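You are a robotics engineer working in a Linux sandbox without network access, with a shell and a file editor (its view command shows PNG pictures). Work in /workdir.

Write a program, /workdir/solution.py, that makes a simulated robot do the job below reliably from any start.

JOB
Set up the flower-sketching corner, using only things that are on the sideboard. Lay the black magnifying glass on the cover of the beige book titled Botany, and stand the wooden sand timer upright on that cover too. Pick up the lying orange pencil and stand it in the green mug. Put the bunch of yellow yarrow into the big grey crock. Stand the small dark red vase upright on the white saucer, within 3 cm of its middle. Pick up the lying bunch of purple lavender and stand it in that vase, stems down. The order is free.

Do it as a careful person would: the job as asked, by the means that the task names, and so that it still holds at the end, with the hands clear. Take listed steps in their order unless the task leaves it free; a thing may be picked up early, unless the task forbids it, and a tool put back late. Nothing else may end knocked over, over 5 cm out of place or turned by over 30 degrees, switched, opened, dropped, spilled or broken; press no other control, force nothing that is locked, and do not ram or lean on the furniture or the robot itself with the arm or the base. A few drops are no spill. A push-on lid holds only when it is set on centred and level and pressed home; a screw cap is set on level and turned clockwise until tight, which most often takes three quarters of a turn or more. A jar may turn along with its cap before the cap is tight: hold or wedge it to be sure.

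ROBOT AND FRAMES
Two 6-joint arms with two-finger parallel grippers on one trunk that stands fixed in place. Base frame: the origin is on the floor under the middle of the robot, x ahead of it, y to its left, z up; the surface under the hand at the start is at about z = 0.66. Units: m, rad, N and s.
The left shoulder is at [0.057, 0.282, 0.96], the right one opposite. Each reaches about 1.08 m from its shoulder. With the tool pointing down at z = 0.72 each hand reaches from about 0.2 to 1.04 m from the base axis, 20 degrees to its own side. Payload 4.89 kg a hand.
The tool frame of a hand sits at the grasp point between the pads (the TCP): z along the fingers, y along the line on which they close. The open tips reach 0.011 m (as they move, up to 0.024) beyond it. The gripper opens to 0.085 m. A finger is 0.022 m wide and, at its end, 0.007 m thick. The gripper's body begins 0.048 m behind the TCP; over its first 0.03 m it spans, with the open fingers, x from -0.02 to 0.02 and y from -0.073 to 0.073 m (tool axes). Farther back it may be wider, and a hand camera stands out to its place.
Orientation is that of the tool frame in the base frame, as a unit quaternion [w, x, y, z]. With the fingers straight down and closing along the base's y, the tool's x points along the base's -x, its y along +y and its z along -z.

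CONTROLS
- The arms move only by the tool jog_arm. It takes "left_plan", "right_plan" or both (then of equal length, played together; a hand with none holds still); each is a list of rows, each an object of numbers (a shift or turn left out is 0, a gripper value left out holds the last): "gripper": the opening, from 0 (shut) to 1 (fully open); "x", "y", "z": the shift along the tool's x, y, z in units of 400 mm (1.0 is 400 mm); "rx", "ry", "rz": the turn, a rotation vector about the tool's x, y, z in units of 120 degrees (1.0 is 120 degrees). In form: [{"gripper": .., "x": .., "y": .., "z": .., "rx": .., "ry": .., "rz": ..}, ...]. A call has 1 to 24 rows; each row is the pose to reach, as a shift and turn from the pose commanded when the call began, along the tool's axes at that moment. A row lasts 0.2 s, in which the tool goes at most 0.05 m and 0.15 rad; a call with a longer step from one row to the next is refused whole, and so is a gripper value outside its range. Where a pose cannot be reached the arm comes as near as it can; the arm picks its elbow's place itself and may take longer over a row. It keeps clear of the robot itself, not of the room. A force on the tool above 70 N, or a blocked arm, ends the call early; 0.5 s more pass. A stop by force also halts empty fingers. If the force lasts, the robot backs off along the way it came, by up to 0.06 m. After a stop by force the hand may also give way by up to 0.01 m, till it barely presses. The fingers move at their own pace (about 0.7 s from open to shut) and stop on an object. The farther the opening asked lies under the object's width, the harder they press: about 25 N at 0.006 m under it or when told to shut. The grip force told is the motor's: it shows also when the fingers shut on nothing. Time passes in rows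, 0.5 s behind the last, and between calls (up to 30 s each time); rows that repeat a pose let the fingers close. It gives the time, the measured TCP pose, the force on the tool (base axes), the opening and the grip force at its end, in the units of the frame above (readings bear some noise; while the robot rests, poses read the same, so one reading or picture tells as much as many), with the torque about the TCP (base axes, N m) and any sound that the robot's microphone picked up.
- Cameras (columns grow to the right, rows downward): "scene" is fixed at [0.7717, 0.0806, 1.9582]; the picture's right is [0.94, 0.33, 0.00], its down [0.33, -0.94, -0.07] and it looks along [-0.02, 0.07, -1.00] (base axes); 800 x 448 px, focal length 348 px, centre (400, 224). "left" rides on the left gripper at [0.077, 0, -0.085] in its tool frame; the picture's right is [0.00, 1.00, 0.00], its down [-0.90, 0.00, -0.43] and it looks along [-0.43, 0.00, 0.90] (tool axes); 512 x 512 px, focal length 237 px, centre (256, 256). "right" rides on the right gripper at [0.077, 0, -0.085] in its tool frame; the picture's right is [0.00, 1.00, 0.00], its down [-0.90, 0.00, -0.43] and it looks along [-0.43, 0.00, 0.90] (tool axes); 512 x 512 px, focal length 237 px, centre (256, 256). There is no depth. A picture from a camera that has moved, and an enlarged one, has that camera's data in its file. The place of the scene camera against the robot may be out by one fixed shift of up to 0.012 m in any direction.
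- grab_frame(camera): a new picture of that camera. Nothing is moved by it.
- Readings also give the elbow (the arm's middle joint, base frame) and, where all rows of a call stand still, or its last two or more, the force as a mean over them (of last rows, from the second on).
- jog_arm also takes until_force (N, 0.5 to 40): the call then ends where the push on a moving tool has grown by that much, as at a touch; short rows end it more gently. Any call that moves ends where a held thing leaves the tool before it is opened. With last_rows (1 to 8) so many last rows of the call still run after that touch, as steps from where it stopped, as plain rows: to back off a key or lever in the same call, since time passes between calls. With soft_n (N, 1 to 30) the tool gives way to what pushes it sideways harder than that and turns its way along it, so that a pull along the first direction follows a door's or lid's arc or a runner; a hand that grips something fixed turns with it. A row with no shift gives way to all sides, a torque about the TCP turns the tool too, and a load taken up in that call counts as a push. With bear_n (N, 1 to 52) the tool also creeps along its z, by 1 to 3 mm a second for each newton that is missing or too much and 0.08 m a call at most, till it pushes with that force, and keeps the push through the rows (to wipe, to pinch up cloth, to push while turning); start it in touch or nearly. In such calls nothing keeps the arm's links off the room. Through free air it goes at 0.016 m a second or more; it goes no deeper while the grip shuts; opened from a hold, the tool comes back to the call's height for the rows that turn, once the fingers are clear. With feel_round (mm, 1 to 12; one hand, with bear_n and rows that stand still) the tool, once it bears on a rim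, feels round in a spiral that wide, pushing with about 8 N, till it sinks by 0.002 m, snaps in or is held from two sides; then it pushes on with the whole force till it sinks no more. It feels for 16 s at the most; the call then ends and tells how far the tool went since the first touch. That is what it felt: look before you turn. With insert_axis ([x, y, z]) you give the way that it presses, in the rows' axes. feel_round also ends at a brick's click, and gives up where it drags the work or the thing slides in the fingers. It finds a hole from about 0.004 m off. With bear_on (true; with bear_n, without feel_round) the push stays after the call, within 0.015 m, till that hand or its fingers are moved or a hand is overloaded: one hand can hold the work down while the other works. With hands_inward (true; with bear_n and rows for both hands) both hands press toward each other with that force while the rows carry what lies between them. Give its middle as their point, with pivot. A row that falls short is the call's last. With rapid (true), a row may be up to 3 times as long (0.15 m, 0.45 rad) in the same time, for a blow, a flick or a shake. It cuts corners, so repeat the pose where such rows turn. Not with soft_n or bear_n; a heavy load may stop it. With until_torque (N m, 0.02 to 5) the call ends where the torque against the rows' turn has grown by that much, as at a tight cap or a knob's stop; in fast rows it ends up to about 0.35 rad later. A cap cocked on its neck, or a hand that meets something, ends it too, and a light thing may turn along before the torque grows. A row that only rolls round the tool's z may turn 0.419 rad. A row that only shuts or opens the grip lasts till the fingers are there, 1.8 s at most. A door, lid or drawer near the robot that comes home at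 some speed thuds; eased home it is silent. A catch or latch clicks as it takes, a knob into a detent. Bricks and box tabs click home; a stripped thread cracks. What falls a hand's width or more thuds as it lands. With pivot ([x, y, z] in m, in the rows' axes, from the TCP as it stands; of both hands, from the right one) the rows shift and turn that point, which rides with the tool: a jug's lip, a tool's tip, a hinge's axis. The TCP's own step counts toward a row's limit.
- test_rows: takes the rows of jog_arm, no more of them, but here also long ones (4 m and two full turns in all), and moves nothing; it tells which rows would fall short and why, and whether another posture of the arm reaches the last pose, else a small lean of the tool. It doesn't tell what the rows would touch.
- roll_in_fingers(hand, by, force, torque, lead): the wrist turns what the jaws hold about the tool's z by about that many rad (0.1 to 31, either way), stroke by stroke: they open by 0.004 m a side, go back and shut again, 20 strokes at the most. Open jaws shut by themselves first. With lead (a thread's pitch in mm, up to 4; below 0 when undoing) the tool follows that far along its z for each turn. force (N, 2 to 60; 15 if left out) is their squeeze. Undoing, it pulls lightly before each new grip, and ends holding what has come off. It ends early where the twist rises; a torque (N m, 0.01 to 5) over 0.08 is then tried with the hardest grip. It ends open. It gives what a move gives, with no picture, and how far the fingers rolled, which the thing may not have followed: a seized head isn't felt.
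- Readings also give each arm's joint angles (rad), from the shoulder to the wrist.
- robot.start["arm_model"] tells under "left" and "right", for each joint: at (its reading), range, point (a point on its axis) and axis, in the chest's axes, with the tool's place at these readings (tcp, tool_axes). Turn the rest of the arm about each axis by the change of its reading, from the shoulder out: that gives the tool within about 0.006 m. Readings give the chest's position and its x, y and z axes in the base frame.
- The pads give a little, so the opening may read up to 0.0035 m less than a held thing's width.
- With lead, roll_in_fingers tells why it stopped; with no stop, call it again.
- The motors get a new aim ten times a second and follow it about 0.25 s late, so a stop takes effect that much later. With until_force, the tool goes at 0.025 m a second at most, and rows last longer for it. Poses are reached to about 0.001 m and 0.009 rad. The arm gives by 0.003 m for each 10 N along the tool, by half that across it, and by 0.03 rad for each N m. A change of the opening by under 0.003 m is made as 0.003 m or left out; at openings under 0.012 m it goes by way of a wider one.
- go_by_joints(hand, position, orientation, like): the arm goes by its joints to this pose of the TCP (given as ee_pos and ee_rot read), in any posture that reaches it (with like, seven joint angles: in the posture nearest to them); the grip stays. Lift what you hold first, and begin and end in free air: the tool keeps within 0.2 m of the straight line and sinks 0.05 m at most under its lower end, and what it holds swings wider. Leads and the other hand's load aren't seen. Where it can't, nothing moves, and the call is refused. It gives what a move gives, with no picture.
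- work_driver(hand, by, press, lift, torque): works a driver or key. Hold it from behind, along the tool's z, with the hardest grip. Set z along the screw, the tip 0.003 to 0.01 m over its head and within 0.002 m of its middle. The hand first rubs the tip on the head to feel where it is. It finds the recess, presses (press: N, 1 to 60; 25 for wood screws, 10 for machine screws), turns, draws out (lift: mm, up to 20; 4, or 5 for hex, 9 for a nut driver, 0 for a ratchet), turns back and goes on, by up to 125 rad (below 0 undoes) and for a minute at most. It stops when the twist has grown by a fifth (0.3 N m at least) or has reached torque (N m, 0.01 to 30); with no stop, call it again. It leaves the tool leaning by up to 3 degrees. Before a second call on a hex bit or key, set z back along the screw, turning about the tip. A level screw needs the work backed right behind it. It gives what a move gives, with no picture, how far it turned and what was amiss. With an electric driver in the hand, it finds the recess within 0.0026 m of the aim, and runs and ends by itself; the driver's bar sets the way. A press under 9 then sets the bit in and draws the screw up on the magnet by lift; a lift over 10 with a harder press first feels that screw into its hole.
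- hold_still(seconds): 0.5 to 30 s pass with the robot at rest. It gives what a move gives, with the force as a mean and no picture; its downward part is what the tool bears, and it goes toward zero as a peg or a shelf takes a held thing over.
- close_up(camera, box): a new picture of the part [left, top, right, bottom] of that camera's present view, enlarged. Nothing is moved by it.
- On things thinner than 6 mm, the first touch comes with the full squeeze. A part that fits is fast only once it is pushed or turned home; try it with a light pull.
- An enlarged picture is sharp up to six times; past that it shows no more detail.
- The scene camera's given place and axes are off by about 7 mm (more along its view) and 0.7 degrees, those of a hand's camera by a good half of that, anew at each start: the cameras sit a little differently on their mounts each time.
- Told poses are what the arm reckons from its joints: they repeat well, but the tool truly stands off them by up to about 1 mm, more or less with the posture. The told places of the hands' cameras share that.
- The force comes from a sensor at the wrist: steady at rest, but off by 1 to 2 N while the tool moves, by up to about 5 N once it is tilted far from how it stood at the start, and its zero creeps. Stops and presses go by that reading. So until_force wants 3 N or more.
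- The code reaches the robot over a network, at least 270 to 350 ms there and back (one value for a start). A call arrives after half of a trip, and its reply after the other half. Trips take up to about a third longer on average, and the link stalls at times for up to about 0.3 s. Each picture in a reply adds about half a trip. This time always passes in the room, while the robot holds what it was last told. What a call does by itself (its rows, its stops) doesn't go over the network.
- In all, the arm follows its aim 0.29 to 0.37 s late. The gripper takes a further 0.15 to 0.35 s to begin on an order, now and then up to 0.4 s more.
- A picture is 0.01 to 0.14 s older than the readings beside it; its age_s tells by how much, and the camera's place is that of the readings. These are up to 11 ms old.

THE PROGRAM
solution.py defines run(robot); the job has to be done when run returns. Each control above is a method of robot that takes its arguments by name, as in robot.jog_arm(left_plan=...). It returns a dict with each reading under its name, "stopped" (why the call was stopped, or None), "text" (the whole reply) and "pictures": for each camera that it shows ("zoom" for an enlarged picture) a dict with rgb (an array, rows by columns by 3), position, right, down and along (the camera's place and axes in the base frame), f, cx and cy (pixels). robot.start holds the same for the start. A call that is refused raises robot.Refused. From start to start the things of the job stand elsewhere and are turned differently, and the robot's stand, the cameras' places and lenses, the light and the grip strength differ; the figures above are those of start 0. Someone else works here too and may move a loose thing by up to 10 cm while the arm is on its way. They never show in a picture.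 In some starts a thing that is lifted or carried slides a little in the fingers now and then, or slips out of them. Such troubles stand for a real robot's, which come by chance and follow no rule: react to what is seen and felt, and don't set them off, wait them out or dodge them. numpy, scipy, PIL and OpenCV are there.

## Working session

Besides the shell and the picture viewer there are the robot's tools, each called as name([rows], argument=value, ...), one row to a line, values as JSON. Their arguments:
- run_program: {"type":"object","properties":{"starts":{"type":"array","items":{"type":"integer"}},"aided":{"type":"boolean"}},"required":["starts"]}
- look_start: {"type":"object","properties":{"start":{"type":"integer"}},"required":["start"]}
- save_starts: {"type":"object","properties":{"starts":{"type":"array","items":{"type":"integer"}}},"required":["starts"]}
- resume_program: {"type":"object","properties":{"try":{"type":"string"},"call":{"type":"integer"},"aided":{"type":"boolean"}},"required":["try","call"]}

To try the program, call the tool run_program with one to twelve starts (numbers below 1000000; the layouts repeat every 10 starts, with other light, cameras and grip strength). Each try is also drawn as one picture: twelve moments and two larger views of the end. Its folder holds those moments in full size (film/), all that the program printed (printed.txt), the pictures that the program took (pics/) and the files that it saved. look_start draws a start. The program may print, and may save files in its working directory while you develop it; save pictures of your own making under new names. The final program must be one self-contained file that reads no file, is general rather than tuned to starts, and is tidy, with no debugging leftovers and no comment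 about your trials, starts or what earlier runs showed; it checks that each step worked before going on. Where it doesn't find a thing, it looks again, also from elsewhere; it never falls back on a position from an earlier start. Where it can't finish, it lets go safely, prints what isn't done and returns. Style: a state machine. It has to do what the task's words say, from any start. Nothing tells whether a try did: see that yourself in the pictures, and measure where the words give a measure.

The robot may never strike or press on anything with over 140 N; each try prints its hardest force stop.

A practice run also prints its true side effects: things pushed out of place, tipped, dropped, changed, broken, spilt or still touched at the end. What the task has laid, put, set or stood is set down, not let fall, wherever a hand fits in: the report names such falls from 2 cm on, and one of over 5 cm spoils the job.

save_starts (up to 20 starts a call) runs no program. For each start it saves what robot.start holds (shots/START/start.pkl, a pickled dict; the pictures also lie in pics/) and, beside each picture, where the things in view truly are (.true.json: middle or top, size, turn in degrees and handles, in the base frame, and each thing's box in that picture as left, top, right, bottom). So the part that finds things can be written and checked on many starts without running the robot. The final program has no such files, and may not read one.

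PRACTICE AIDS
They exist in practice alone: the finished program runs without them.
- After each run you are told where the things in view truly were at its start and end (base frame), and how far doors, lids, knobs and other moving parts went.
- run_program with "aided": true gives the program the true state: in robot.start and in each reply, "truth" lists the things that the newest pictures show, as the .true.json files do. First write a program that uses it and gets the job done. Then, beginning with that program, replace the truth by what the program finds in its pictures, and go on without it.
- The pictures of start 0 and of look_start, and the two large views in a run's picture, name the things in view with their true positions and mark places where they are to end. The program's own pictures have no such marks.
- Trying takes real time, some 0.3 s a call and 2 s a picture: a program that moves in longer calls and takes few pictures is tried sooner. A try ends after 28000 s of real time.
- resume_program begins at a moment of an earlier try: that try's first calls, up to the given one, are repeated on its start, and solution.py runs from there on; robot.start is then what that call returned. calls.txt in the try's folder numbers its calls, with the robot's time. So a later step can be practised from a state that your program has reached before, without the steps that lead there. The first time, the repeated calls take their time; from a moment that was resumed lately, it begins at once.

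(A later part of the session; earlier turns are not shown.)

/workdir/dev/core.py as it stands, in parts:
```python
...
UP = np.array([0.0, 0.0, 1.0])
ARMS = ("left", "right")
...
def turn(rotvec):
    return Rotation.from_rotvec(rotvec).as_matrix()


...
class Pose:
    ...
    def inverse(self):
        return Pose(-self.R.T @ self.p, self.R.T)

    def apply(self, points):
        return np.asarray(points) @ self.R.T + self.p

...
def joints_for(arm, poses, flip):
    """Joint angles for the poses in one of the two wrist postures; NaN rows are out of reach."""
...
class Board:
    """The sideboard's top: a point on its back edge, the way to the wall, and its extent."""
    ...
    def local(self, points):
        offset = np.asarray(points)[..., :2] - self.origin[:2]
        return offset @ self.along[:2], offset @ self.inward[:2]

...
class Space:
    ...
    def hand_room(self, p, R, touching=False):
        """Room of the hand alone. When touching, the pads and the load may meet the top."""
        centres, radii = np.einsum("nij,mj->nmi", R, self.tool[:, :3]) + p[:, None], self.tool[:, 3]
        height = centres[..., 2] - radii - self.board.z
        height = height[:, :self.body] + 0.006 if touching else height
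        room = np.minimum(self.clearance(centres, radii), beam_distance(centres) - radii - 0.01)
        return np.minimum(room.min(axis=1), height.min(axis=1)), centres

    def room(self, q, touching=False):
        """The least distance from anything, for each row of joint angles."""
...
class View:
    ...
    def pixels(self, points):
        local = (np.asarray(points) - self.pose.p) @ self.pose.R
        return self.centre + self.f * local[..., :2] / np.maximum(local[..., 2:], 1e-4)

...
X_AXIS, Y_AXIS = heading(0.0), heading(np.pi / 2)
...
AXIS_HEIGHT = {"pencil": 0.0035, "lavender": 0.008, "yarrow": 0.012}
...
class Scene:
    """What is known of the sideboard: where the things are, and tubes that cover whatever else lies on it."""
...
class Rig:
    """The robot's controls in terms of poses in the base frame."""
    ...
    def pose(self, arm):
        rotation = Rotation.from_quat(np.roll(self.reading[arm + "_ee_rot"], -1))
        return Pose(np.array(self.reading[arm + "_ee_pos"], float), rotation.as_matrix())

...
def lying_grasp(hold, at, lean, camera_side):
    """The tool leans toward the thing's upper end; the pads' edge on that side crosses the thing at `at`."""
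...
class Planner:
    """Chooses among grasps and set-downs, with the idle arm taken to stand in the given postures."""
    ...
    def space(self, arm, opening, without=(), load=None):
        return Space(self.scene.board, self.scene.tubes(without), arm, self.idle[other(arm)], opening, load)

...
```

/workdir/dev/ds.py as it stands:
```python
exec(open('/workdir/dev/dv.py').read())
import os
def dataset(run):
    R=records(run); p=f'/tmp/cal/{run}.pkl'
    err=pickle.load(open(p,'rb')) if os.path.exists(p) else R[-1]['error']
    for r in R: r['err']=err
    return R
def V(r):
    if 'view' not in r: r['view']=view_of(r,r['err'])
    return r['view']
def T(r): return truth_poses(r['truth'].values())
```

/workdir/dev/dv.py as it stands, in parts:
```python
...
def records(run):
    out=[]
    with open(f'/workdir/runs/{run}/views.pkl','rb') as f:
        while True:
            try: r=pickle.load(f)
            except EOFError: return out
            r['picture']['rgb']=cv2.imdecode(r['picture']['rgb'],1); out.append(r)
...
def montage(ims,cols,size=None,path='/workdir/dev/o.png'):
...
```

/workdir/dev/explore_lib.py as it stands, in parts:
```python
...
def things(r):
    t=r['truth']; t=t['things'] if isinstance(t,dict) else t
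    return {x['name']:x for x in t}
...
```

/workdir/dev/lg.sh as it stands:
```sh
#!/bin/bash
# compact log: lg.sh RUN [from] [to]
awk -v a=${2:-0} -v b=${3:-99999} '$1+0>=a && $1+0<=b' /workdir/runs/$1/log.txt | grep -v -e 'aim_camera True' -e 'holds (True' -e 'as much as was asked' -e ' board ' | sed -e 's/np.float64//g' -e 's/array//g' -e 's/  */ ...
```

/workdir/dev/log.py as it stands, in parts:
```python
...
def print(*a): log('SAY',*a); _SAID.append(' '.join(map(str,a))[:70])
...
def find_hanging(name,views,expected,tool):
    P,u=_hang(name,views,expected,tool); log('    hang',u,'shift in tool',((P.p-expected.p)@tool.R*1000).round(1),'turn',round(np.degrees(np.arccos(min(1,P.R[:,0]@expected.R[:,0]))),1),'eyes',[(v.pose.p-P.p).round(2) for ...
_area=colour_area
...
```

View /workdir/runs/028_start28/film.png

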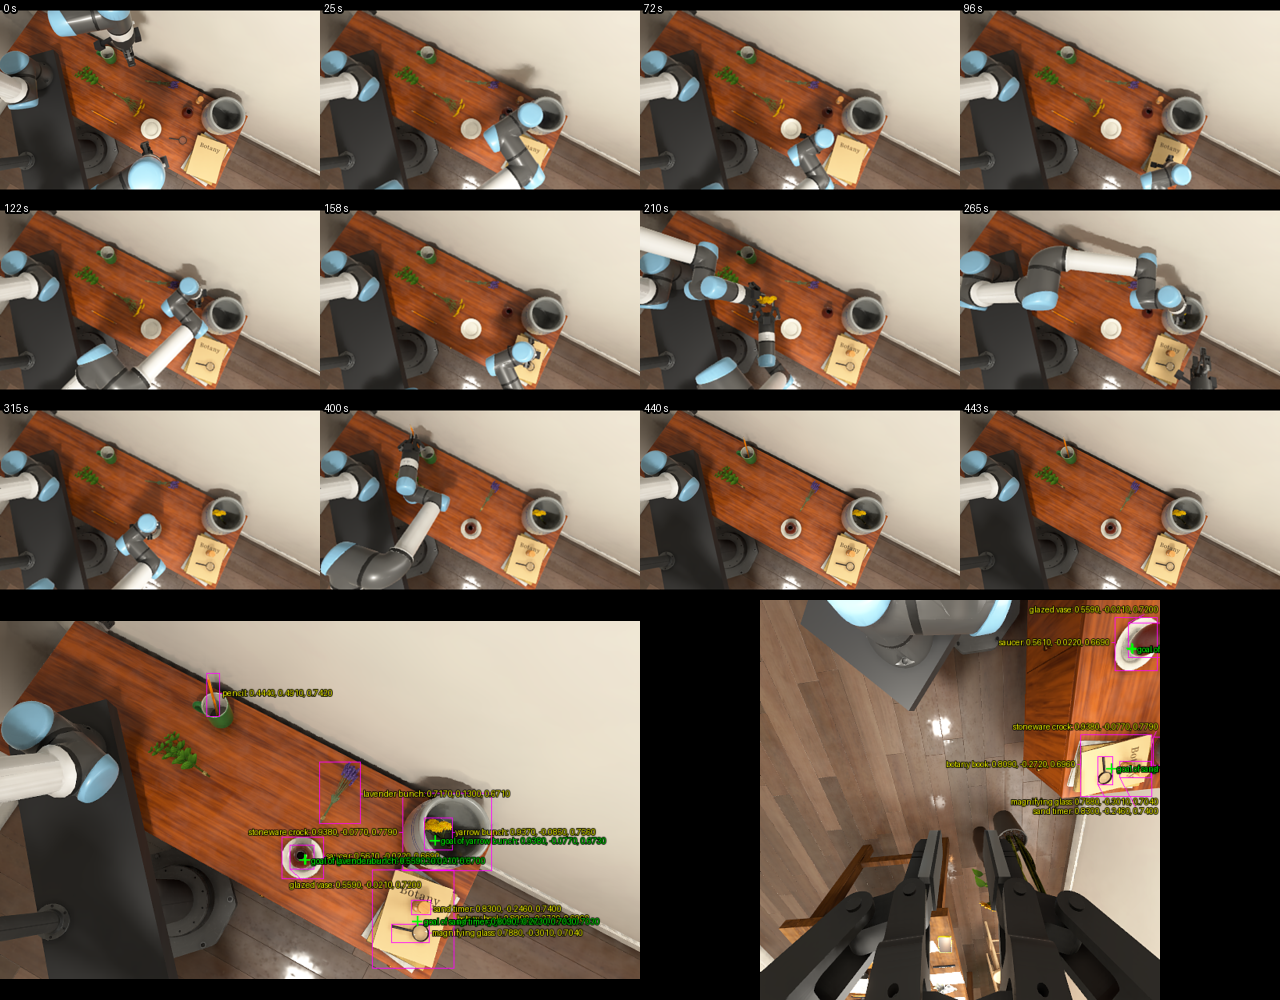

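```bash
cd /workdir && cat > /tmp/t3.py <<'E'
exec(open('/workdir/dev/ds.py').read())
def scene_at(run,i):
    R=records(run); b,cl=pickle.load(open(f'/workdir/runs/{run}/scene.pkl','rb')); r=R[i]
    sc=Scene(Board(**b),{k:Pose(*v) for k,v in r['things'].items()},cl)
    park={a:np.delete(R[12]['reading'][a+'_joint angles'],2) for a in ARMS}
    return sc,park,R
if __name__=='__main__':
  sc,park,R=scene_at('028_start28',44); sc.placed={'yarrow','timer','magnifier','vase'}
  L=sc.things['lavender']; print(sc.board.local(L.apply([.175,0,0])), T(R[44])['lavender'].p,L.p)
  P=Planner(sc,park)
  for lean in (10,0,-10):
    for roll in (0,5,8,12,16,20):
        out=[]
        for side in (1,-1):
            g=lying_grasp('lavender',.175,np.radians(lean),side)
            best=-1
            for s in (1,-1):
                Rr=turn(s*np.radians(roll)*X_AXIS); piv=np.array([0,0,.012])
                gg=Pose(piv+Rr@(g.p-piv)+.023*np.sin(np.radians(roll))*UP,Rr@g.R); pose=L@gg
                sp=P.space('right',.062,['lavender']); hr=sp.hand_room(pose.p[None],pose.R[None],True)[0][0]
                best=max(best,hr)
                if hr>-0.002:
                    out.append((side,round(hr*1000),[round(1000*P.space(a,.062,['lavender']).room(joints_for(a,[pose],f),True)[0]) for a in ARMS for f in (1,-1)]))
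            if best<=-0.002: out.append((side,round(best*1000)))
        print(lean,roll,out)
  ims=[]
  for i in (45,46):
    v=V(dict(R[i],err=R[i]['error'])); ims.append(v.rgb)
  montage(ims,2,(700,700))
E
python /tmp/t3.py; ls dev/exp*; grep -n "lav" dev/exp*.py | head -20 | cut -c1-170
```

```text
(np.float64(-0.4073523760740723), np.float64(-0.0439414657582863)) [0.6082 0.2687 0.66  ] [0.6075 0.2668 0.66  ]
10 0 [(1, -2), (-1, -2)]
10 5 [(1, 4, [-51, -1000, -1000, -1000]), (-1, 4, [-51, -1000, -1000, -1000])]
10 8 [(1, 8, [-42, -1000, 8, -1000]), (-1, 8, [-42, -1000, 8, -1000])]
10 12 [(1, 14, [-29, -1000, 14, -1000]), (-1, 14, [-29, -1000, 14, -1000])]
10 16 [(1, 19, [-17, -1000, 19, -1000]), (-1, 19, [-17, -1000, 19, -1000])]
10 20 [(1, 22, [-5, -1000, 22, -1000]), (-1, 22, [-5, -1000, 22, -1000])]
0 0 [(1, 2, [-48, -1000, -1000, -1000]), (1, 2, [-48, -1000, -1000, -1000]), (-1, 2, [-48, -1000, -1000, -1000]), (-1, 2, [-48, -1000, -1000, -1000])]
0 5 [(1, 9, [-33, -1000, 9, -1000]), (-1, 9, [-33, -1000, 9, -1000])]
0 8 [(1, 13, [-23, -1000, 13, -1000]), (-1, 13, [-23, -1000, 13, -1000])]
0 12 [(1, 18, [-11, -1000, 18, -1000]), (-1, 18, [-11, -1000, 18, -1000])]
0 16 [(1, 22, [1, -1000, 22, -1000]), (-1, 22, [1, -1000, 22, -1000])]
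0 20 [(1, 21, [12, -1000, 21, -1000]), (-1, 21, [12, -1000, 21, -1000])]
-10 0 [(1, 7, [-30, -154, 7, -1000]), (1, 7, [-30, -154, 7, -1000]), (-1, 7, [-30, -154, 7, -1000]), (-1, 7, [-30, -154, 7, -1000])]
-10 5 [(1, 14, [-16, -134, 14, -1000]), (1, 1, [-45, -174, -1000, -1000]), (-1, 14, [-16, -134, 14, -1000]), (-1, 1, [-45, -174, -1000, -1000])]
-10 8 [(1, 17, [-7, -122, 17, -1000]), (-1, 17, [-7, -122, 17, -1000])]
-10 12 [(1, 22, [5, -106, 22, -1000]), (-1, 22, [5, -106, 22, -1000])]
-10 16 [(1, 24, [16, -90, 24, -1000]), (-1, 24, [16, -90, 24, -1000])]
-10 20 [(1, 22, [22, -75, 22, -1000]), (-1, 22, [22, -75, 22, -1000])]
dev/exp.py
dev/exp2.py
dev/explore_lib.py
dev/exp.py:16:    rig=s.rig; LYING_GRASP[hold]=(at,[lean],1); key={'lavender':'lavender bunch','yarrow':'yarrow bunch'}[name]
```

View /workdir/dev/o.png

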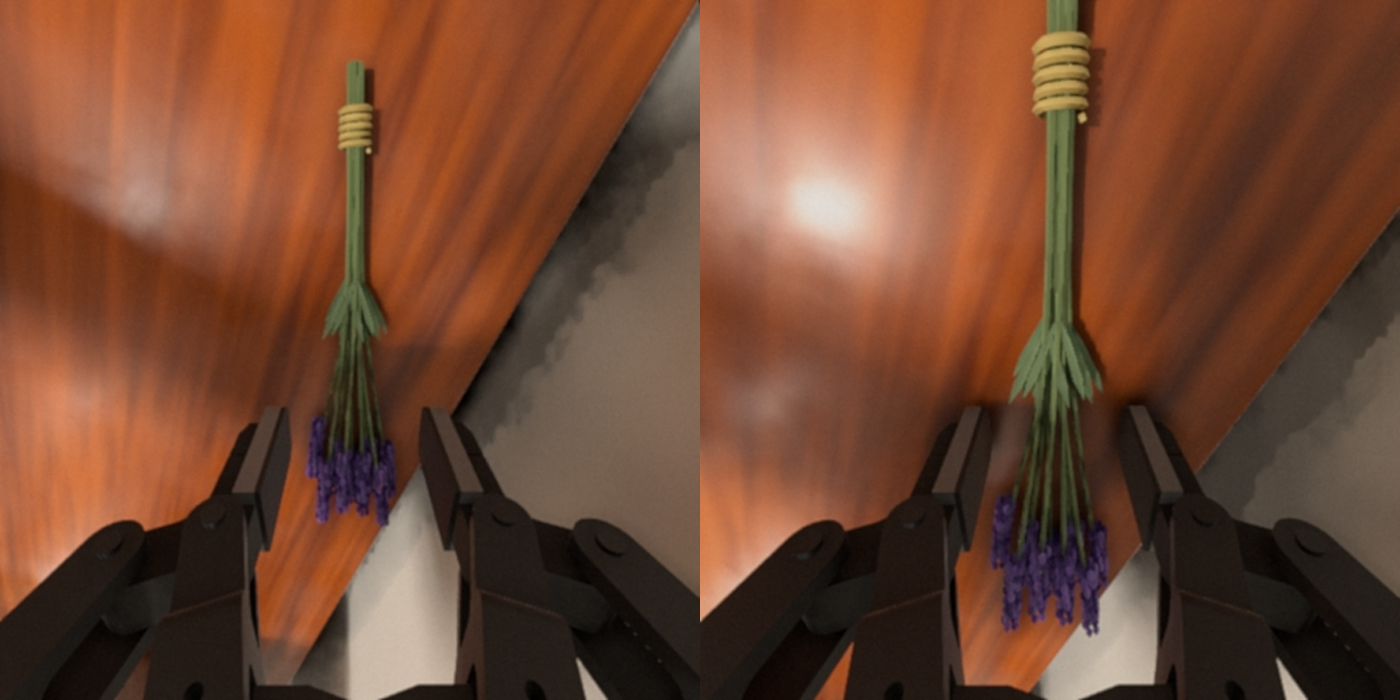

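```bash
cd /workdir && for s in 20 23 26 28 31 32 34 35 37 39; do echo "== $s"; dev/lg.sh 028_start$s | grep -e SAY -e ODD -e 'hang ' -e ' lower ' -e 'area' -e 'holds' | sed -e 's/eyes.*//' -e 's/shift in tool//' | cut -c1-100 | awk '{printf "%s ;", $0} END {print ""}' | sed -e 's/; */; /g' -e 's/[0-9]*\.[0-9] \(lower\|area\|hang\)/\1/g' -e 's/, (\[[^]]*\])//g'; done
```

```text
== 20
 lower ((0.0001), 0.0072, 35.0) ; lower ((0.0062), 0.0331, 34.6) ; hang 1  [-8.8 -0. -1.8] turn 3.8  ; lower ((0.0319), 0.0357, 4.4) ; area yellow right #33 8.0 ; lower ((-0.0011), 0.0345, 32.3) ; hang 2  [-2.7 -3.1 7.5] turn 3.3  ; hang 1  [ 0.9 -0. 0.1] turn 0.2  ; lower ((0.0036), 0.0455, 6.3) ; area purple left #51 18.6 ; hang 1  [5.9 0.2 1. ] turn 0.2  ; lower ((0.0032), 0.0072, 35.0) ; area orange scene #60 0.0 ; area orange left #62 4.0 ; area yellow scene #68 17.7 ; area purple scene #70 7.2 ; area orange scene #72 4.1 ; 
== 23
 lower ((0.0002), 0.0072, 25.3) ; lower ((-0.0005), 0.0333, 25.8) ; 201.6 ODD 86 jog_arm ['stopped in row 10 (left hand): the held thing left the tool'] ; 204.6 SAY carry: stopped in row 10 (left hand): the held thing left the tool; the commanded pose is ; 208.4 holds (False, 0.0441, 0.1) ; 282.0 ODD 120 jog_arm ['stopped in row 1 (right hand): the held thing left the tool'] ; hang 1  [-8.6 0.1 -1.8] turn 3.7  ; lower ((0.017), 0.0348, 5.1) ; area yellow right #41 9.2 ; lower ((0.0), 0.0351, 26.1) ; hang 2  [ 3.7 -1.2 4.6] turn 1.0  ; hang 1  [-0.1 -0. 0.1] turn 0.2  ; lower ((0.0017), 0.0468, 6.4) ; area purple right #59 19.3 ; hang 1  [-3.6 -0.2 0.1] turn 0.2  ; lower ((-0.0034), 0.0084, 25.7) ; area orange left #66 4.2 ; area yellow scene #72 19.2 ; area purple scene #74 7.2 ; area orange scene #76 4.2 ; 
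== 26
 lower ((0.0001), 0.0073, 19.5) ; lower ((-0.0016), 0.0333, 20.1) ; 189.6 ODD 86 jog_arm ['stopped in row 1 (left hand): the held thing left the tool'] ; hang 1  [ -2.2 -0.3 -10.8] turn 4.5  ; lower ((-0.0069), 0.036, 6.1) ; area yellow right #33 3.3 ; lower ((-0.0022), 0.0343, 18.5) ; hang 2  [ 4.1 -0.6 7.1] turn 1.6  ; hang 1  [ 1.2 0.1 -0. ] turn 0.7  ; lower ((0.0037), 0.0469, 7.2) ; area purple right #51 21.5 ; hang 1  [0. 0. 0.9] turn 0.2  ; lower ((0.0021), 0.0083, 19.6) ; area orange scene #60 0.0 ; area orange left #62 3.9 ; area yellow scene #68 0.0 ; area yellow right #70 9.2 ; area purple scene #72 8.9 ; area orange scene #74 3.8 ; 
== 28
 lower ((0.0109), 0.0072, 33.0) ; lower ((0.0022), 0.0336, 32.2) ; hang 1  [-16.5 0.1 2.9] turn 0.7  ; lower ((-0.0033), 0.036, 4.0) ; area yellow scene #35 0.1 ; area yellow left #37 14.1 ; lower ((-0.0007), 0.0344, 32.8) ; hang 0  [-0. -0. -0.] turn 0.0  ; lower ((-0.0015), 0.0083, 33.0) ; area orange scene #61 3.1 ; area yellow scene #67 17.4 ; area orange scene #71 4.4 ; 438.0 SAY Not done: the lavender stands in the vase ; 
== 31
 lower ((0.0039), 0.0072, 30.9) ; lower ((-0.0021), 0.0331, 30.9) ; 193.4 ODD 85 jog_arm ['stopped in row 1 (right hand): the held thing left the tool'] ; 194.4 SAY grasp: stopped in row 1 (right hand): the held thing left the tool; the commanded pose is ; 198.2 holds (False, 0.046, 0.3) ; hang 1  [ -3.4 -0.4 -13. ] turn 3.6  ; lower ((-0.0072), 0.0361, 7.5) ; area yellow right #41 10.4 ; lower ((-0.0008), 0.0353, 31.2) ; hang 2  [-1.6 -6.7 8.1] turn 3.6  ; hang 1  [ 2.1 -0.1 0.9] turn 0.7  ; lower ((0.0006), 0.046, 5.8) ; area purple left #59 17.3 ; hang 1  [ 9.3 0.9 -0.5] turn 0.2  ; lower ((-0.0077), 0.0084, 30.4) ; area orange scene #68 3.4 ; area yellow scene #74 12.5 ; area purple scene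 #76 7.8 ; area orange scene #78 4.1 ; 
== 32
 87.2 SAY grasp: the magnifier has been moved ; lower ((0.0002), 0.0072, 28.5) ; lower ((0.0003), 0.0336, 28.2) ; hang 1  [-6.3 -0.1 -3.5] turn 3.6  ; lower ((0.0156), 0.0332, 8.2) ; area yellow right #40 5.9 ; lower ((-0.0016), 0.0352, 28.0) ; hang 2  [ 2.6 -0.7 5.6] turn 2.1  ; hang 2  [ 1.8 -0.8 -1.4] turn 2.9  ; lower ((0.0022), 0.0464, 6.2) ; area purple right #60 18.0 ; hang 1  [ 8.8 -0.4 0.3] turn 0.2  ; lower ((-0.0071), 0.0084, 28.0) ; area orange scene #69 1.5 ; area yellow scene #75 15.3 ; area purple scene #77 7.9 ; area orange scene #79 2.8 ; 
== 34
 lower ((-0.0), 0.007, 38.9) ; lower ((-0.0004), 0.0333, 38.2) ; 182.8 ODD 81 jog_arm ['stopped in row 1 (right hand): the held thing left the tool'] ; hang 1  [-9.2 0.1 -2.2] turn 1.0  ; lower ((-0.0068), 0.0363, 5.1) ; area yellow scene #35 0.1 ; area yellow left #37 3.2 ; lower ((-0.002), 0.0344, 38.8) ; hang 2  [2.9 0.2 4.2] turn 1.0  ; hang 2  [-1.6 0.6 0.5] turn 1.1  ; lower ((0.0041), 0.0459, 7.8) ; area purple right #57 20.1 ; hang 1  [ 0. -0. 1.3] turn 0.8  ; lower ((0.0043), 0.007, 39.0) ; area orange scene #66 2.6 ; area yellow scene #72 5.0 ; area purple scene #74 6.4 ; area orange scene #76 4.7 ; 
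== 35
 lower ((0.0004), 0.0072, 27.9) ; lower ((0.0011), 0.0336, 28.1) ; 207.2 ODD 89 jog_arm ['stopped in row 4 (left hand): the held thing left the tool'] ; 209.1 SAY carry: stopped in row 4 (left hand): the held thing left the tool; the commanded pose is  ; 212.0 holds (False, 0.0429, 0.2) ; 256.0 ODD 111 jog_arm ['stopped in row 1 (left hand): the held thing left the tool'] ; hang 1  [-3.5 -0. -3.9] turn 3.3  ; lower ((-0.0055), 0.036, 5.5) ; area yellow right #41 11.7 ; lower ((-0.0008), 0.0345, 27.5) ; hang 2  [-3.4 -4. 7.5] turn 2.5  ; hang 1  [ 1.3 -0.1 0.7] turn 0.7  ; lower ((0.0035), 0.0461, 6.8) ; area purple left #59 17.9 ; hang 1  [25.5 -2.6 2.3] turn 6.0  ; hang 1  [-10. 1.2 -6.9] turn 6.0  ; lower ((-0.0076), 0.0081, 28.0) ; area orange scene #70 2.4 ; area yellow scene #76 18.0 ; area purple scene #78 7.2 ; area orange scene #80 4.4 ; 
== 37
 lower ((0.002), 0.0072, 37.9) ; lower ((-0.0003), 0.0331, 37.8) ; 187.3 ODD 79 jog_arm ['stopped in row 1 (left hand): the held thing left the tool'] ; hang 1  [ 0.4 -0.4 -12.2] turn 6.5  ; lower ((-0.0064), 0.036, 4.8) ; area yellow right #33 5.2 ; lower ((0.0009), 0.0352, 37.9) ; hang 2  [-2.6 -5.1 2.9] turn 1.0  ; hang 1  [0. 0. 0.7] turn 0.2  ; lower ((0.0002), 0.0452, 4.4) ; area purple right #51 20.6 ; 451.1 ODD 201 jog_arm ['heard: thu', 'stopped in row 16 (left hand): the held thing left the tool'] ; 455.1 SAY carry: stopped in row 16 (left hand): the held thing left the tool; the commanded pose is ; 455.1 holds (False, 0.0, 30.5) ; hang 1  [-7. -0.6 -1.1] turn 0.7  ; lower ((-0.0026), 0.0072, 37.8) ; area orange right #65 4.4 ; area yellow scene #71 0.9 ; area purple scene #73 7.9 ; area orange scene #75 3.7 ; 
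== 39
 lower ((-0.0), 0.0073, 37.0) ; lower ((0.0006), 0.0335, 36.8) ; hang 1  [ -2.7 -0.4 -13. ] turn 4.5  ; lower ((-0.0049), 0.0359, 7.9) ; area yellow right #33 4.9 ; lower ((0.0004), 0.0348, 36.6) ; hang 2  [-12.5 4.4 -0.1] turn 3.9  ; hang 2  [16. -3.8 4.4] turn 2.4  ; hang 1  [-0.1 -0. 0.1] turn 0.2  ; lower ((0.0027), 0.0463, 7.5) ; area purple right #55 18.8 ; hang 0  [-0. 0. 0.] turn 0.0  ; lower ((-0.001), 0.0083, 37.1) ; area orange scene #65 4.0 ; area yellow scene #71 10.9 ; area purple scene #73 7.8 ; area orange scene #75 4.0 ; 
```

```bash
cd /workdir && f(){ awk -v a=$2 -v b=$3 '$1+0>=a && $1+0<=b' runs/$1/log.txt | grep -v -e 'as much as' -e aim_cam -e find_any | sed -e 's/np.float64//g' -e 's/  */ /g' -e 's/cpu.*//' | cut -c1-110; echo; }; f 028_start23 165 216; f 028_start31 172 206; f 028_start35 180 220
```

```text
 174.1 see yarrow #25x1 0.54/1.00 [0.403 0.183 0.66 ] -48 find_near
 177.4 end approach ([0.471, 0.105, 0.678], -49.0, 1) 
 177.4 GRASP yarrow call 72
 179.5 see yarrow #26x1 0.57/0.96 [0.403 0.182 0.66 ] -48 match_in_place
 187.5 feel_for_top 0.0005
 187.5 see yarrow #27x1 0.64/0.64 [0.404 0.181 0.66 ] -48 match_in_place
 190.7 grip l 52.0: 54.0/4.4
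 192.7 grip l 55.5: 55.2/3.2
 195.0 grip l 50.6: 53.7/7.0
 195.0 see yarrow #28x1 0.66/0.60 [0.393 0.164 0.66 ] -37 match_in_place
 195.0 holds (True, 0.0537, 7.0)
 199.6 holds (True, 0.0537, 6.8)
 199.6 end grasp ([0.471, 0.101, 0.747], -38.0, 1) 
 199.6 CARRY yarrow call 84
 201.6 ODD 86 jog_arm ['stopped in row 10 (left hand): the held thing left the tool']
 204.6 end carry ([0.566, -0.011, 0.678], -25.0, 1) 
 204.6 SAY carry: stopped in row 10 (left hand): the held thing left the tool; the commanded pose is now the m
 204.6 RECOVER yarrow call 86
 206.5 grip l 47.6: 47.1/0.0
 208.4 grip l 44.5: 44.1/0.1
 208.4 holds (False, 0.0441, 0.1)
 210.3 grip l 74.0: 74.1/0.1
 214.1 end recover ([0.566, -0.011, 0.678], -25.0, 1) 
 214.1 SEARCH yarrow call 90

 174.6 see yarrow #25x1 0.53/1.00 [0.367 0.217 0.66 ] -48 find_near
 177.8 end approach ([0.435, 0.14, 0.678], -49.0, 1) 
 177.8 GRASP yarrow call 75
 179.6 see yarrow #26x1 0.54/0.98 [0.367 0.218 0.66 ] -48 match_in_place
 187.7 feel_for_top 0.0007
 187.7 see yarrow #27x1 0.62/0.65 [0.368 0.218 0.66 ] -48 match_in_place
 190.5 grip r 52.0: 55.1/8.1
 190.5 see yarrow #28x1 0.65/0.62 [0.359 0.203 0.66 ] -40 match_in_place
 190.5 holds (True, 0.0551, 8.1)
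 193.4 ODD 85 jog_arm ['stopped in row 1 (right hand): the held thing left the tool']
 194.4 end grasp ([0.434, 0.134, 0.678], -37.0, 1) 
 194.4 SAY grasp: stopped in row 1 (right hand): the held thing left the tool; the commanded pose is now the m
 194.4 RECOVER yarrow call 85
 196.3 grip r 49.0: 48.6/0.0
 198.2 grip r 45.9: 46.0/0.3
 198.2 holds (False, 0.046, 0.3)
 200.1 grip r 74.0: 74.1/0.2
 203.9 end recover ([0.434, 0.134, 0.678], -37.0, 1) 
 203.9 SEARCH yarrow call 89

 180.0 end approach ([0.557, 0.142, 0.678], -94.0, 1) 
 180.0 GRASP yarrow call 74
 181.8 see yarrow #26x1 0.48/0.94 [0.564 0.243 0.66 ] -93 match_in_place
 190.0 feel_for_top 0.0002
 190.0 see yarrow #27x1 0.55/0.64 [0.566 0.243 0.66 ] -93 match_in_place
 193.3 grip l 52.0: 53.1/3.1
 195.2 grip l 55.5: 55.7/0.0
 198.1 grip l 50.6: 52.8/3.8
 200.4 grip l 54.1: 54.5/1.1
 202.7 grip l 49.2: 51.9/8.3
 202.7 see yarrow #28x1 0.55/0.59 [0.545 0.236 0.66 ] -83 match_in_place
 202.7 holds (True, 0.0519, 8.3)
 207.2 holds (True, 0.0516, 7.6)
 207.2 end grasp ([0.553, 0.135, 0.746], -82.0, 1) 
 207.2 CARRY yarrow call 88
 207.2 ODD 89 jog_arm ['stopped in row 4 (left hand): the held thing left the tool']
 209.1 end carry ([0.541, 0.149, 0.678], -75.0, 1) 
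 209.1 SAY carry: stopped in row 4 (left hand): the held thing left the tool; the commanded pose is now the me
 209.1 RECOVER yarrow call 89
 210.3 grip l 46.2: 48.1/0.0
 212.0 grip l 43.1: 42.9/0.2
 212.0 holds (False, 0.0429, 0.2)
 213.7 grip l 74.0: 73.9/0.1
 217.5 end recover ([0.541, 0.149, 0.678], -75.0, 1) 
 217.5 SEARCH yarrow call 93
```

```bash
cd /workdir && f(){ awk -v a=$2 -v b=$3 '$1+0>=a && $1+0<=b' runs/$1/log.txt | grep -v -e aim_cam -e find_any -e 'holds (True' -e ' grip ' | sed -e 's/np.float64//g' -e 's/  */ /g' -e 's/cpu.*//' -e 's/array//g' -e 's/: the force on the tool changed by as much as was asked//' | cut -c1-150; echo; }; g(){ t=$(grep -m1 "$2" runs/$1/log.txt | awk '{print $1}'); f $1 $t $(python -c "print($t+$3)"); }; g 028_start28 "SET_DOWN magn" 14; g 028_start20 "SET_DOWN timer" 14;  g 028_start20 "SET_DOWN yarrow" 30; g 028_start39 "ALIGN lav" 62; g 028_start35 "ALIGN pencil" 40; g 028_start37 "CARRY pencil" 20; grep -h "pend" runs/028*/log.txt | cut -c1-70
```

```text
 95.6 end align ([0.788, -0.302, 0.751], 150.0, 8) 
 95.6 SET_DOWN magnifier call 35
 96.9 ODD 37 jog_arm ['stopped in row 11 (right hand)']
 101.6 ODD 39 jog_arm ['stopped in row 1 (right hand)']
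 104.3 lower ((0.0109), ([ 1.1, -1.2, 3.6]), 0.0072, 33.0)
 104.3 see book #17x1 0.68/0.58 [ 0.809 -0.272 0.7 ] -36 match_in_place
 108.9 end set_down ([0.788, -0.301, 0.704], 150.0, 0) 
 108.9 CHECK magnifier call 43
 108.9 see magnifier #18x1 0.66/0.90 [ 0.812 -0.314 0.7 ] 150 find_near
 108.9 end check ([0.788, -0.301, 0.704], 150.0, 0) 
 108.9 CHOOSE magnifier call 44
 108.9 plan timer right flip 1.0 cost 3.5 lean 20 side -1.0 down [ 0.8293 -0.2442 0.775 ] 
 108.9 APPROACH timer call 44

 142.4 end align ([0.758, -0.268, 0.784], 64.0, 0) 
 142.4 SET_DOWN timer call 58
 146.9 ODD 61 jog_arm ['stopped in row 3 (right hand)']
 149.8 ODD 63 jog_arm ['stopped in row 4 (right hand)']
 152.7 ODD 65 jog_arm ['stopped in row 4 (right hand)']
 155.7 ODD 67 jog_arm ['stopped in row 3 (right hand)']

 266.6 end align ([0.964, -0.064, 1.03], -167.0, 90) 
 266.6 SET_DOWN yarrow call 115
 279.4 ODD 119 jog_arm ['stopped in row 10 (right hand)']
 283.5 lower ((0.0319), ([-0.2, -0.6, 0.8]), 0.0357, 4.4)
 283.5 see crock #32x1 0.50/0.66 [ 0.971 -0.066 0.66 ] 0 match_in_place
 287.8 end set_down ([0.974, -0.052, 0.761], -149.0, 83) 
 287.8 CHECK yarrow call 123
 287.8 area yellow right #33 8.0
 287.8 end check ([0.974, -0.052, 0.761], -149.0, 83) 
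 287.8 CHOOSE yarrow call 124
 287.8 plan vase left flip 1.0 cost 0.2 lean 0 side -1.0 down [ 0.4889 -0.0916 0.774 ] 
 287.8 APPROACH vase call 124

 361.1 end carry ([0.551, -0.061, 0.909], -84.0, 88) 
 361.1 ALIGN lavender call 169
 381.5 see end #47x1 0.33/1.00 [-0.136 0.001 0. ] -3 find_hanging
 381.5 see end #47x1 0.52/1.00 [-0.172 -0.004 0. ] 1 find_hanging
 381.5 hang 2 shift in tool [-12.5 4.4 -0.1] turn 3.9 eyes [([-0.21, 0.18, 0.15]), ([-0.27, -0.04, 0.14])]
 381.5 see vase #47x2 0.55/0.99 [ 0.549 -0.063 0.667] 0 find_near
 381.5 end align ([0.551, -0.061, 0.909], -83.0, 88) 
 381.5 CARRY lavender call 179
 399.8 end carry ([0.551, -0.068, 0.898], 169.0, 87) 
 399.8 ALIGN lavender call 183
 409.2 see end #51x1 0.39/1.00 [-0.171 0.005 0. ] -2 find_hanging
 409.2 see end #51x1 0.53/1.00 [-0.169 0. 0. ] 1 find_hanging
 409.2 hang 2 shift in tool [16. -3.8 4.4] turn 2.4 eyes [([-0.14, 0.19, 0.2 ]), ([-0.24, -0.05, 0.21])]
 409.2 see vase #51x2 0.48/1.00 [ 0.551 -0.063 0.667] 0 find_near
 412.4 see end #53x1 0.54/1.00 [-0.172 0. 0. ] 0 find_hanging
 412.4 hang 1 shift in tool [-0.1 -0. 0.1] turn 0.2 eyes [([-0.23, -0.05, 0.19])]
 412.4 see vase #53x1 0.57/1.00 [ 0.551 -0.063 0.667] 0 find_near
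 414.9 end align ([0.552, -0.069, 0.914], 166.0, 89) 
 414.9 SET_DOWN lavender call 193

 540.4 end carry ([0.777, 0.448, 0.869], 144.0, 163) 
 540.4 ALIGN pencil call 240
 547.9 see pend #64x1 0.40/0.71 [-0.141 -0.003 0. ] 3 find_hanging
 547.9 hang 1 shift in tool [25.5 -2.6 2.3] turn 6.0 eyes [([-0.15, -0.39, 0.38])]
 547.9 see mug #64x1 0.61/0.81 [0.77 0.442 0.66 ] -147 find_near
 552.0 see pend #66x1 0.59/0.82 [-0.132 0.003 0. ] -3 find_hanging
 552.0 hang 1 shift in tool [-10. 1.2 -6.9] turn 6.0 eyes [([-0.15, -0.4 , 0.35])]
 552.0 see mug #66x1 0.63/0.93 [0.772 0.44 0.66 ] 153 find_near
 556.1 end align ([0.786, 0.456, 0.882], 144.0, 163) 
 556.1 SET_DOWN pencil call 248
 569.0 lower ((-0.0076), ([-2.3, -0.6, 4.1]), 0.0081, 28.0)
 569.0 see mug #67x1 0.36/0.13 [0.77 0.425 0.66 ] 143 match_in_place
 573.7 end set_down ([0.782, 0.45, 0.739], 142.0, 144) 
 573.7 CHECK pencil call 255
 573.7 area orange scene #70 2.4
 573.7 end check ([0.782, 0.45, 0.739], 142.0, 144) 
 573.7 CHOOSE pencil call 258
 573.7 plan pencil left flip 1.0 cost 3.0 lean 0 side -1.0 down [0.7791 0.448 0.7955] 
 573.7 REVIEW pencil call 258

 451.1 end grasp ([0.312, 0.056, 0.733], 46.0, 90) 
 451.1 CARRY pencil call 200
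 451.1 ODD 201 jog_arm ['heard: thu', 'stopped in row 16 (left hand): the held thing left the tool']
 455.1 end carry ([0.34, 0.185, 0.664], 94.0, 90) 
 455.1 SAY carry: stopped in row 16 (left hand): the held thing left the tool; the commanded pose is now the measured one
 455.1 RECOVER pencil call 201
 455.1 holds (False, 0.0, 30.5)
 460.6 end recover ([0.34, 0.185, 0.664], 94.0, 90) 
 460.6 SEARCH pencil call 203
 466.1 end search ([0.34, 0.185, 0.664], 94.0, 90) 
 466.1 CHOOSE pencil call 209
 466.1 plan pencil right flip 1.0 cost 4.8 lean 10 side 1.0 down [0.425 0.4145 0.7857] 
 466.1 APPROACH pencil call 209

 466.6     see pend #56x1 0.70/0.93 [-0.124  0.     0.   ] 0 find_hang
 538.9     see pend #64x1 0.82/0.98 [-0.118  0.     0.   ] 0 find_hang
 456.7     see pend #56x1 0.82/0.91 [-0.121  0.001  0.   ] 0 find_hang
 531.5     see pend #64x1 0.73/0.95 [-0.126  0.     0.   ] 0 find_hang
 541.0     see pend #65x1 0.68/1.00 [-0.124 -0.     0.   ] 0 find_hang
 491.9     see pend #62x1 0.77/0.97 [-0.118 -0.001  0.   ] 1 find_hang
 547.9     see pend #64x1 0.40/0.71 [-0.141 -0.003  0.   ] 3 find_hang
 552.0     see pend #66x1 0.59/0.82 [-0.132  0.003  0.   ] -3 find_han
 508.8     see pend #63x1 0.77/0.92 [-0.127 -0.002  0.   ] 1 find_hang
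```

```bash
cd /workdir && cat > /tmp/t4.py <<'E'
exec(open('/workdir/dev/ds.py').read())
ims=[]
for run,idx in (('028_start39',(45,47,49,51)),('028_start35',(64,66)),('028_start39',(61,)),('028_start28',(57,))):
    R=dataset(run)
    for i in idx:
        r=R[i]; v=V(r); im=v.rgb.copy(); tool=Rig(type('R',(),{'start':r['reading']})).pose(r['arm']); e=tool@Pose(*r['grasp']).inverse()
        for x in (0,.07): cv2.circle(im,tuple(int(k) for k in v.pixels(e.apply([x,0,AXIS_HEIGHT[r['name']]]))),3,(0,255,255),-1)
        im[v.free<np.linalg.norm(e.p-v.pose.p)]//=2
        cv2.putText(im,f'{run} {i} {r["camera"]} {r["state"]}',(2,18),0,.6,(0,0,255),2); ims.append(im)
montage(ims,4,(400,400))
E
python /tmp/t4.py
```

```text
(no output)
```

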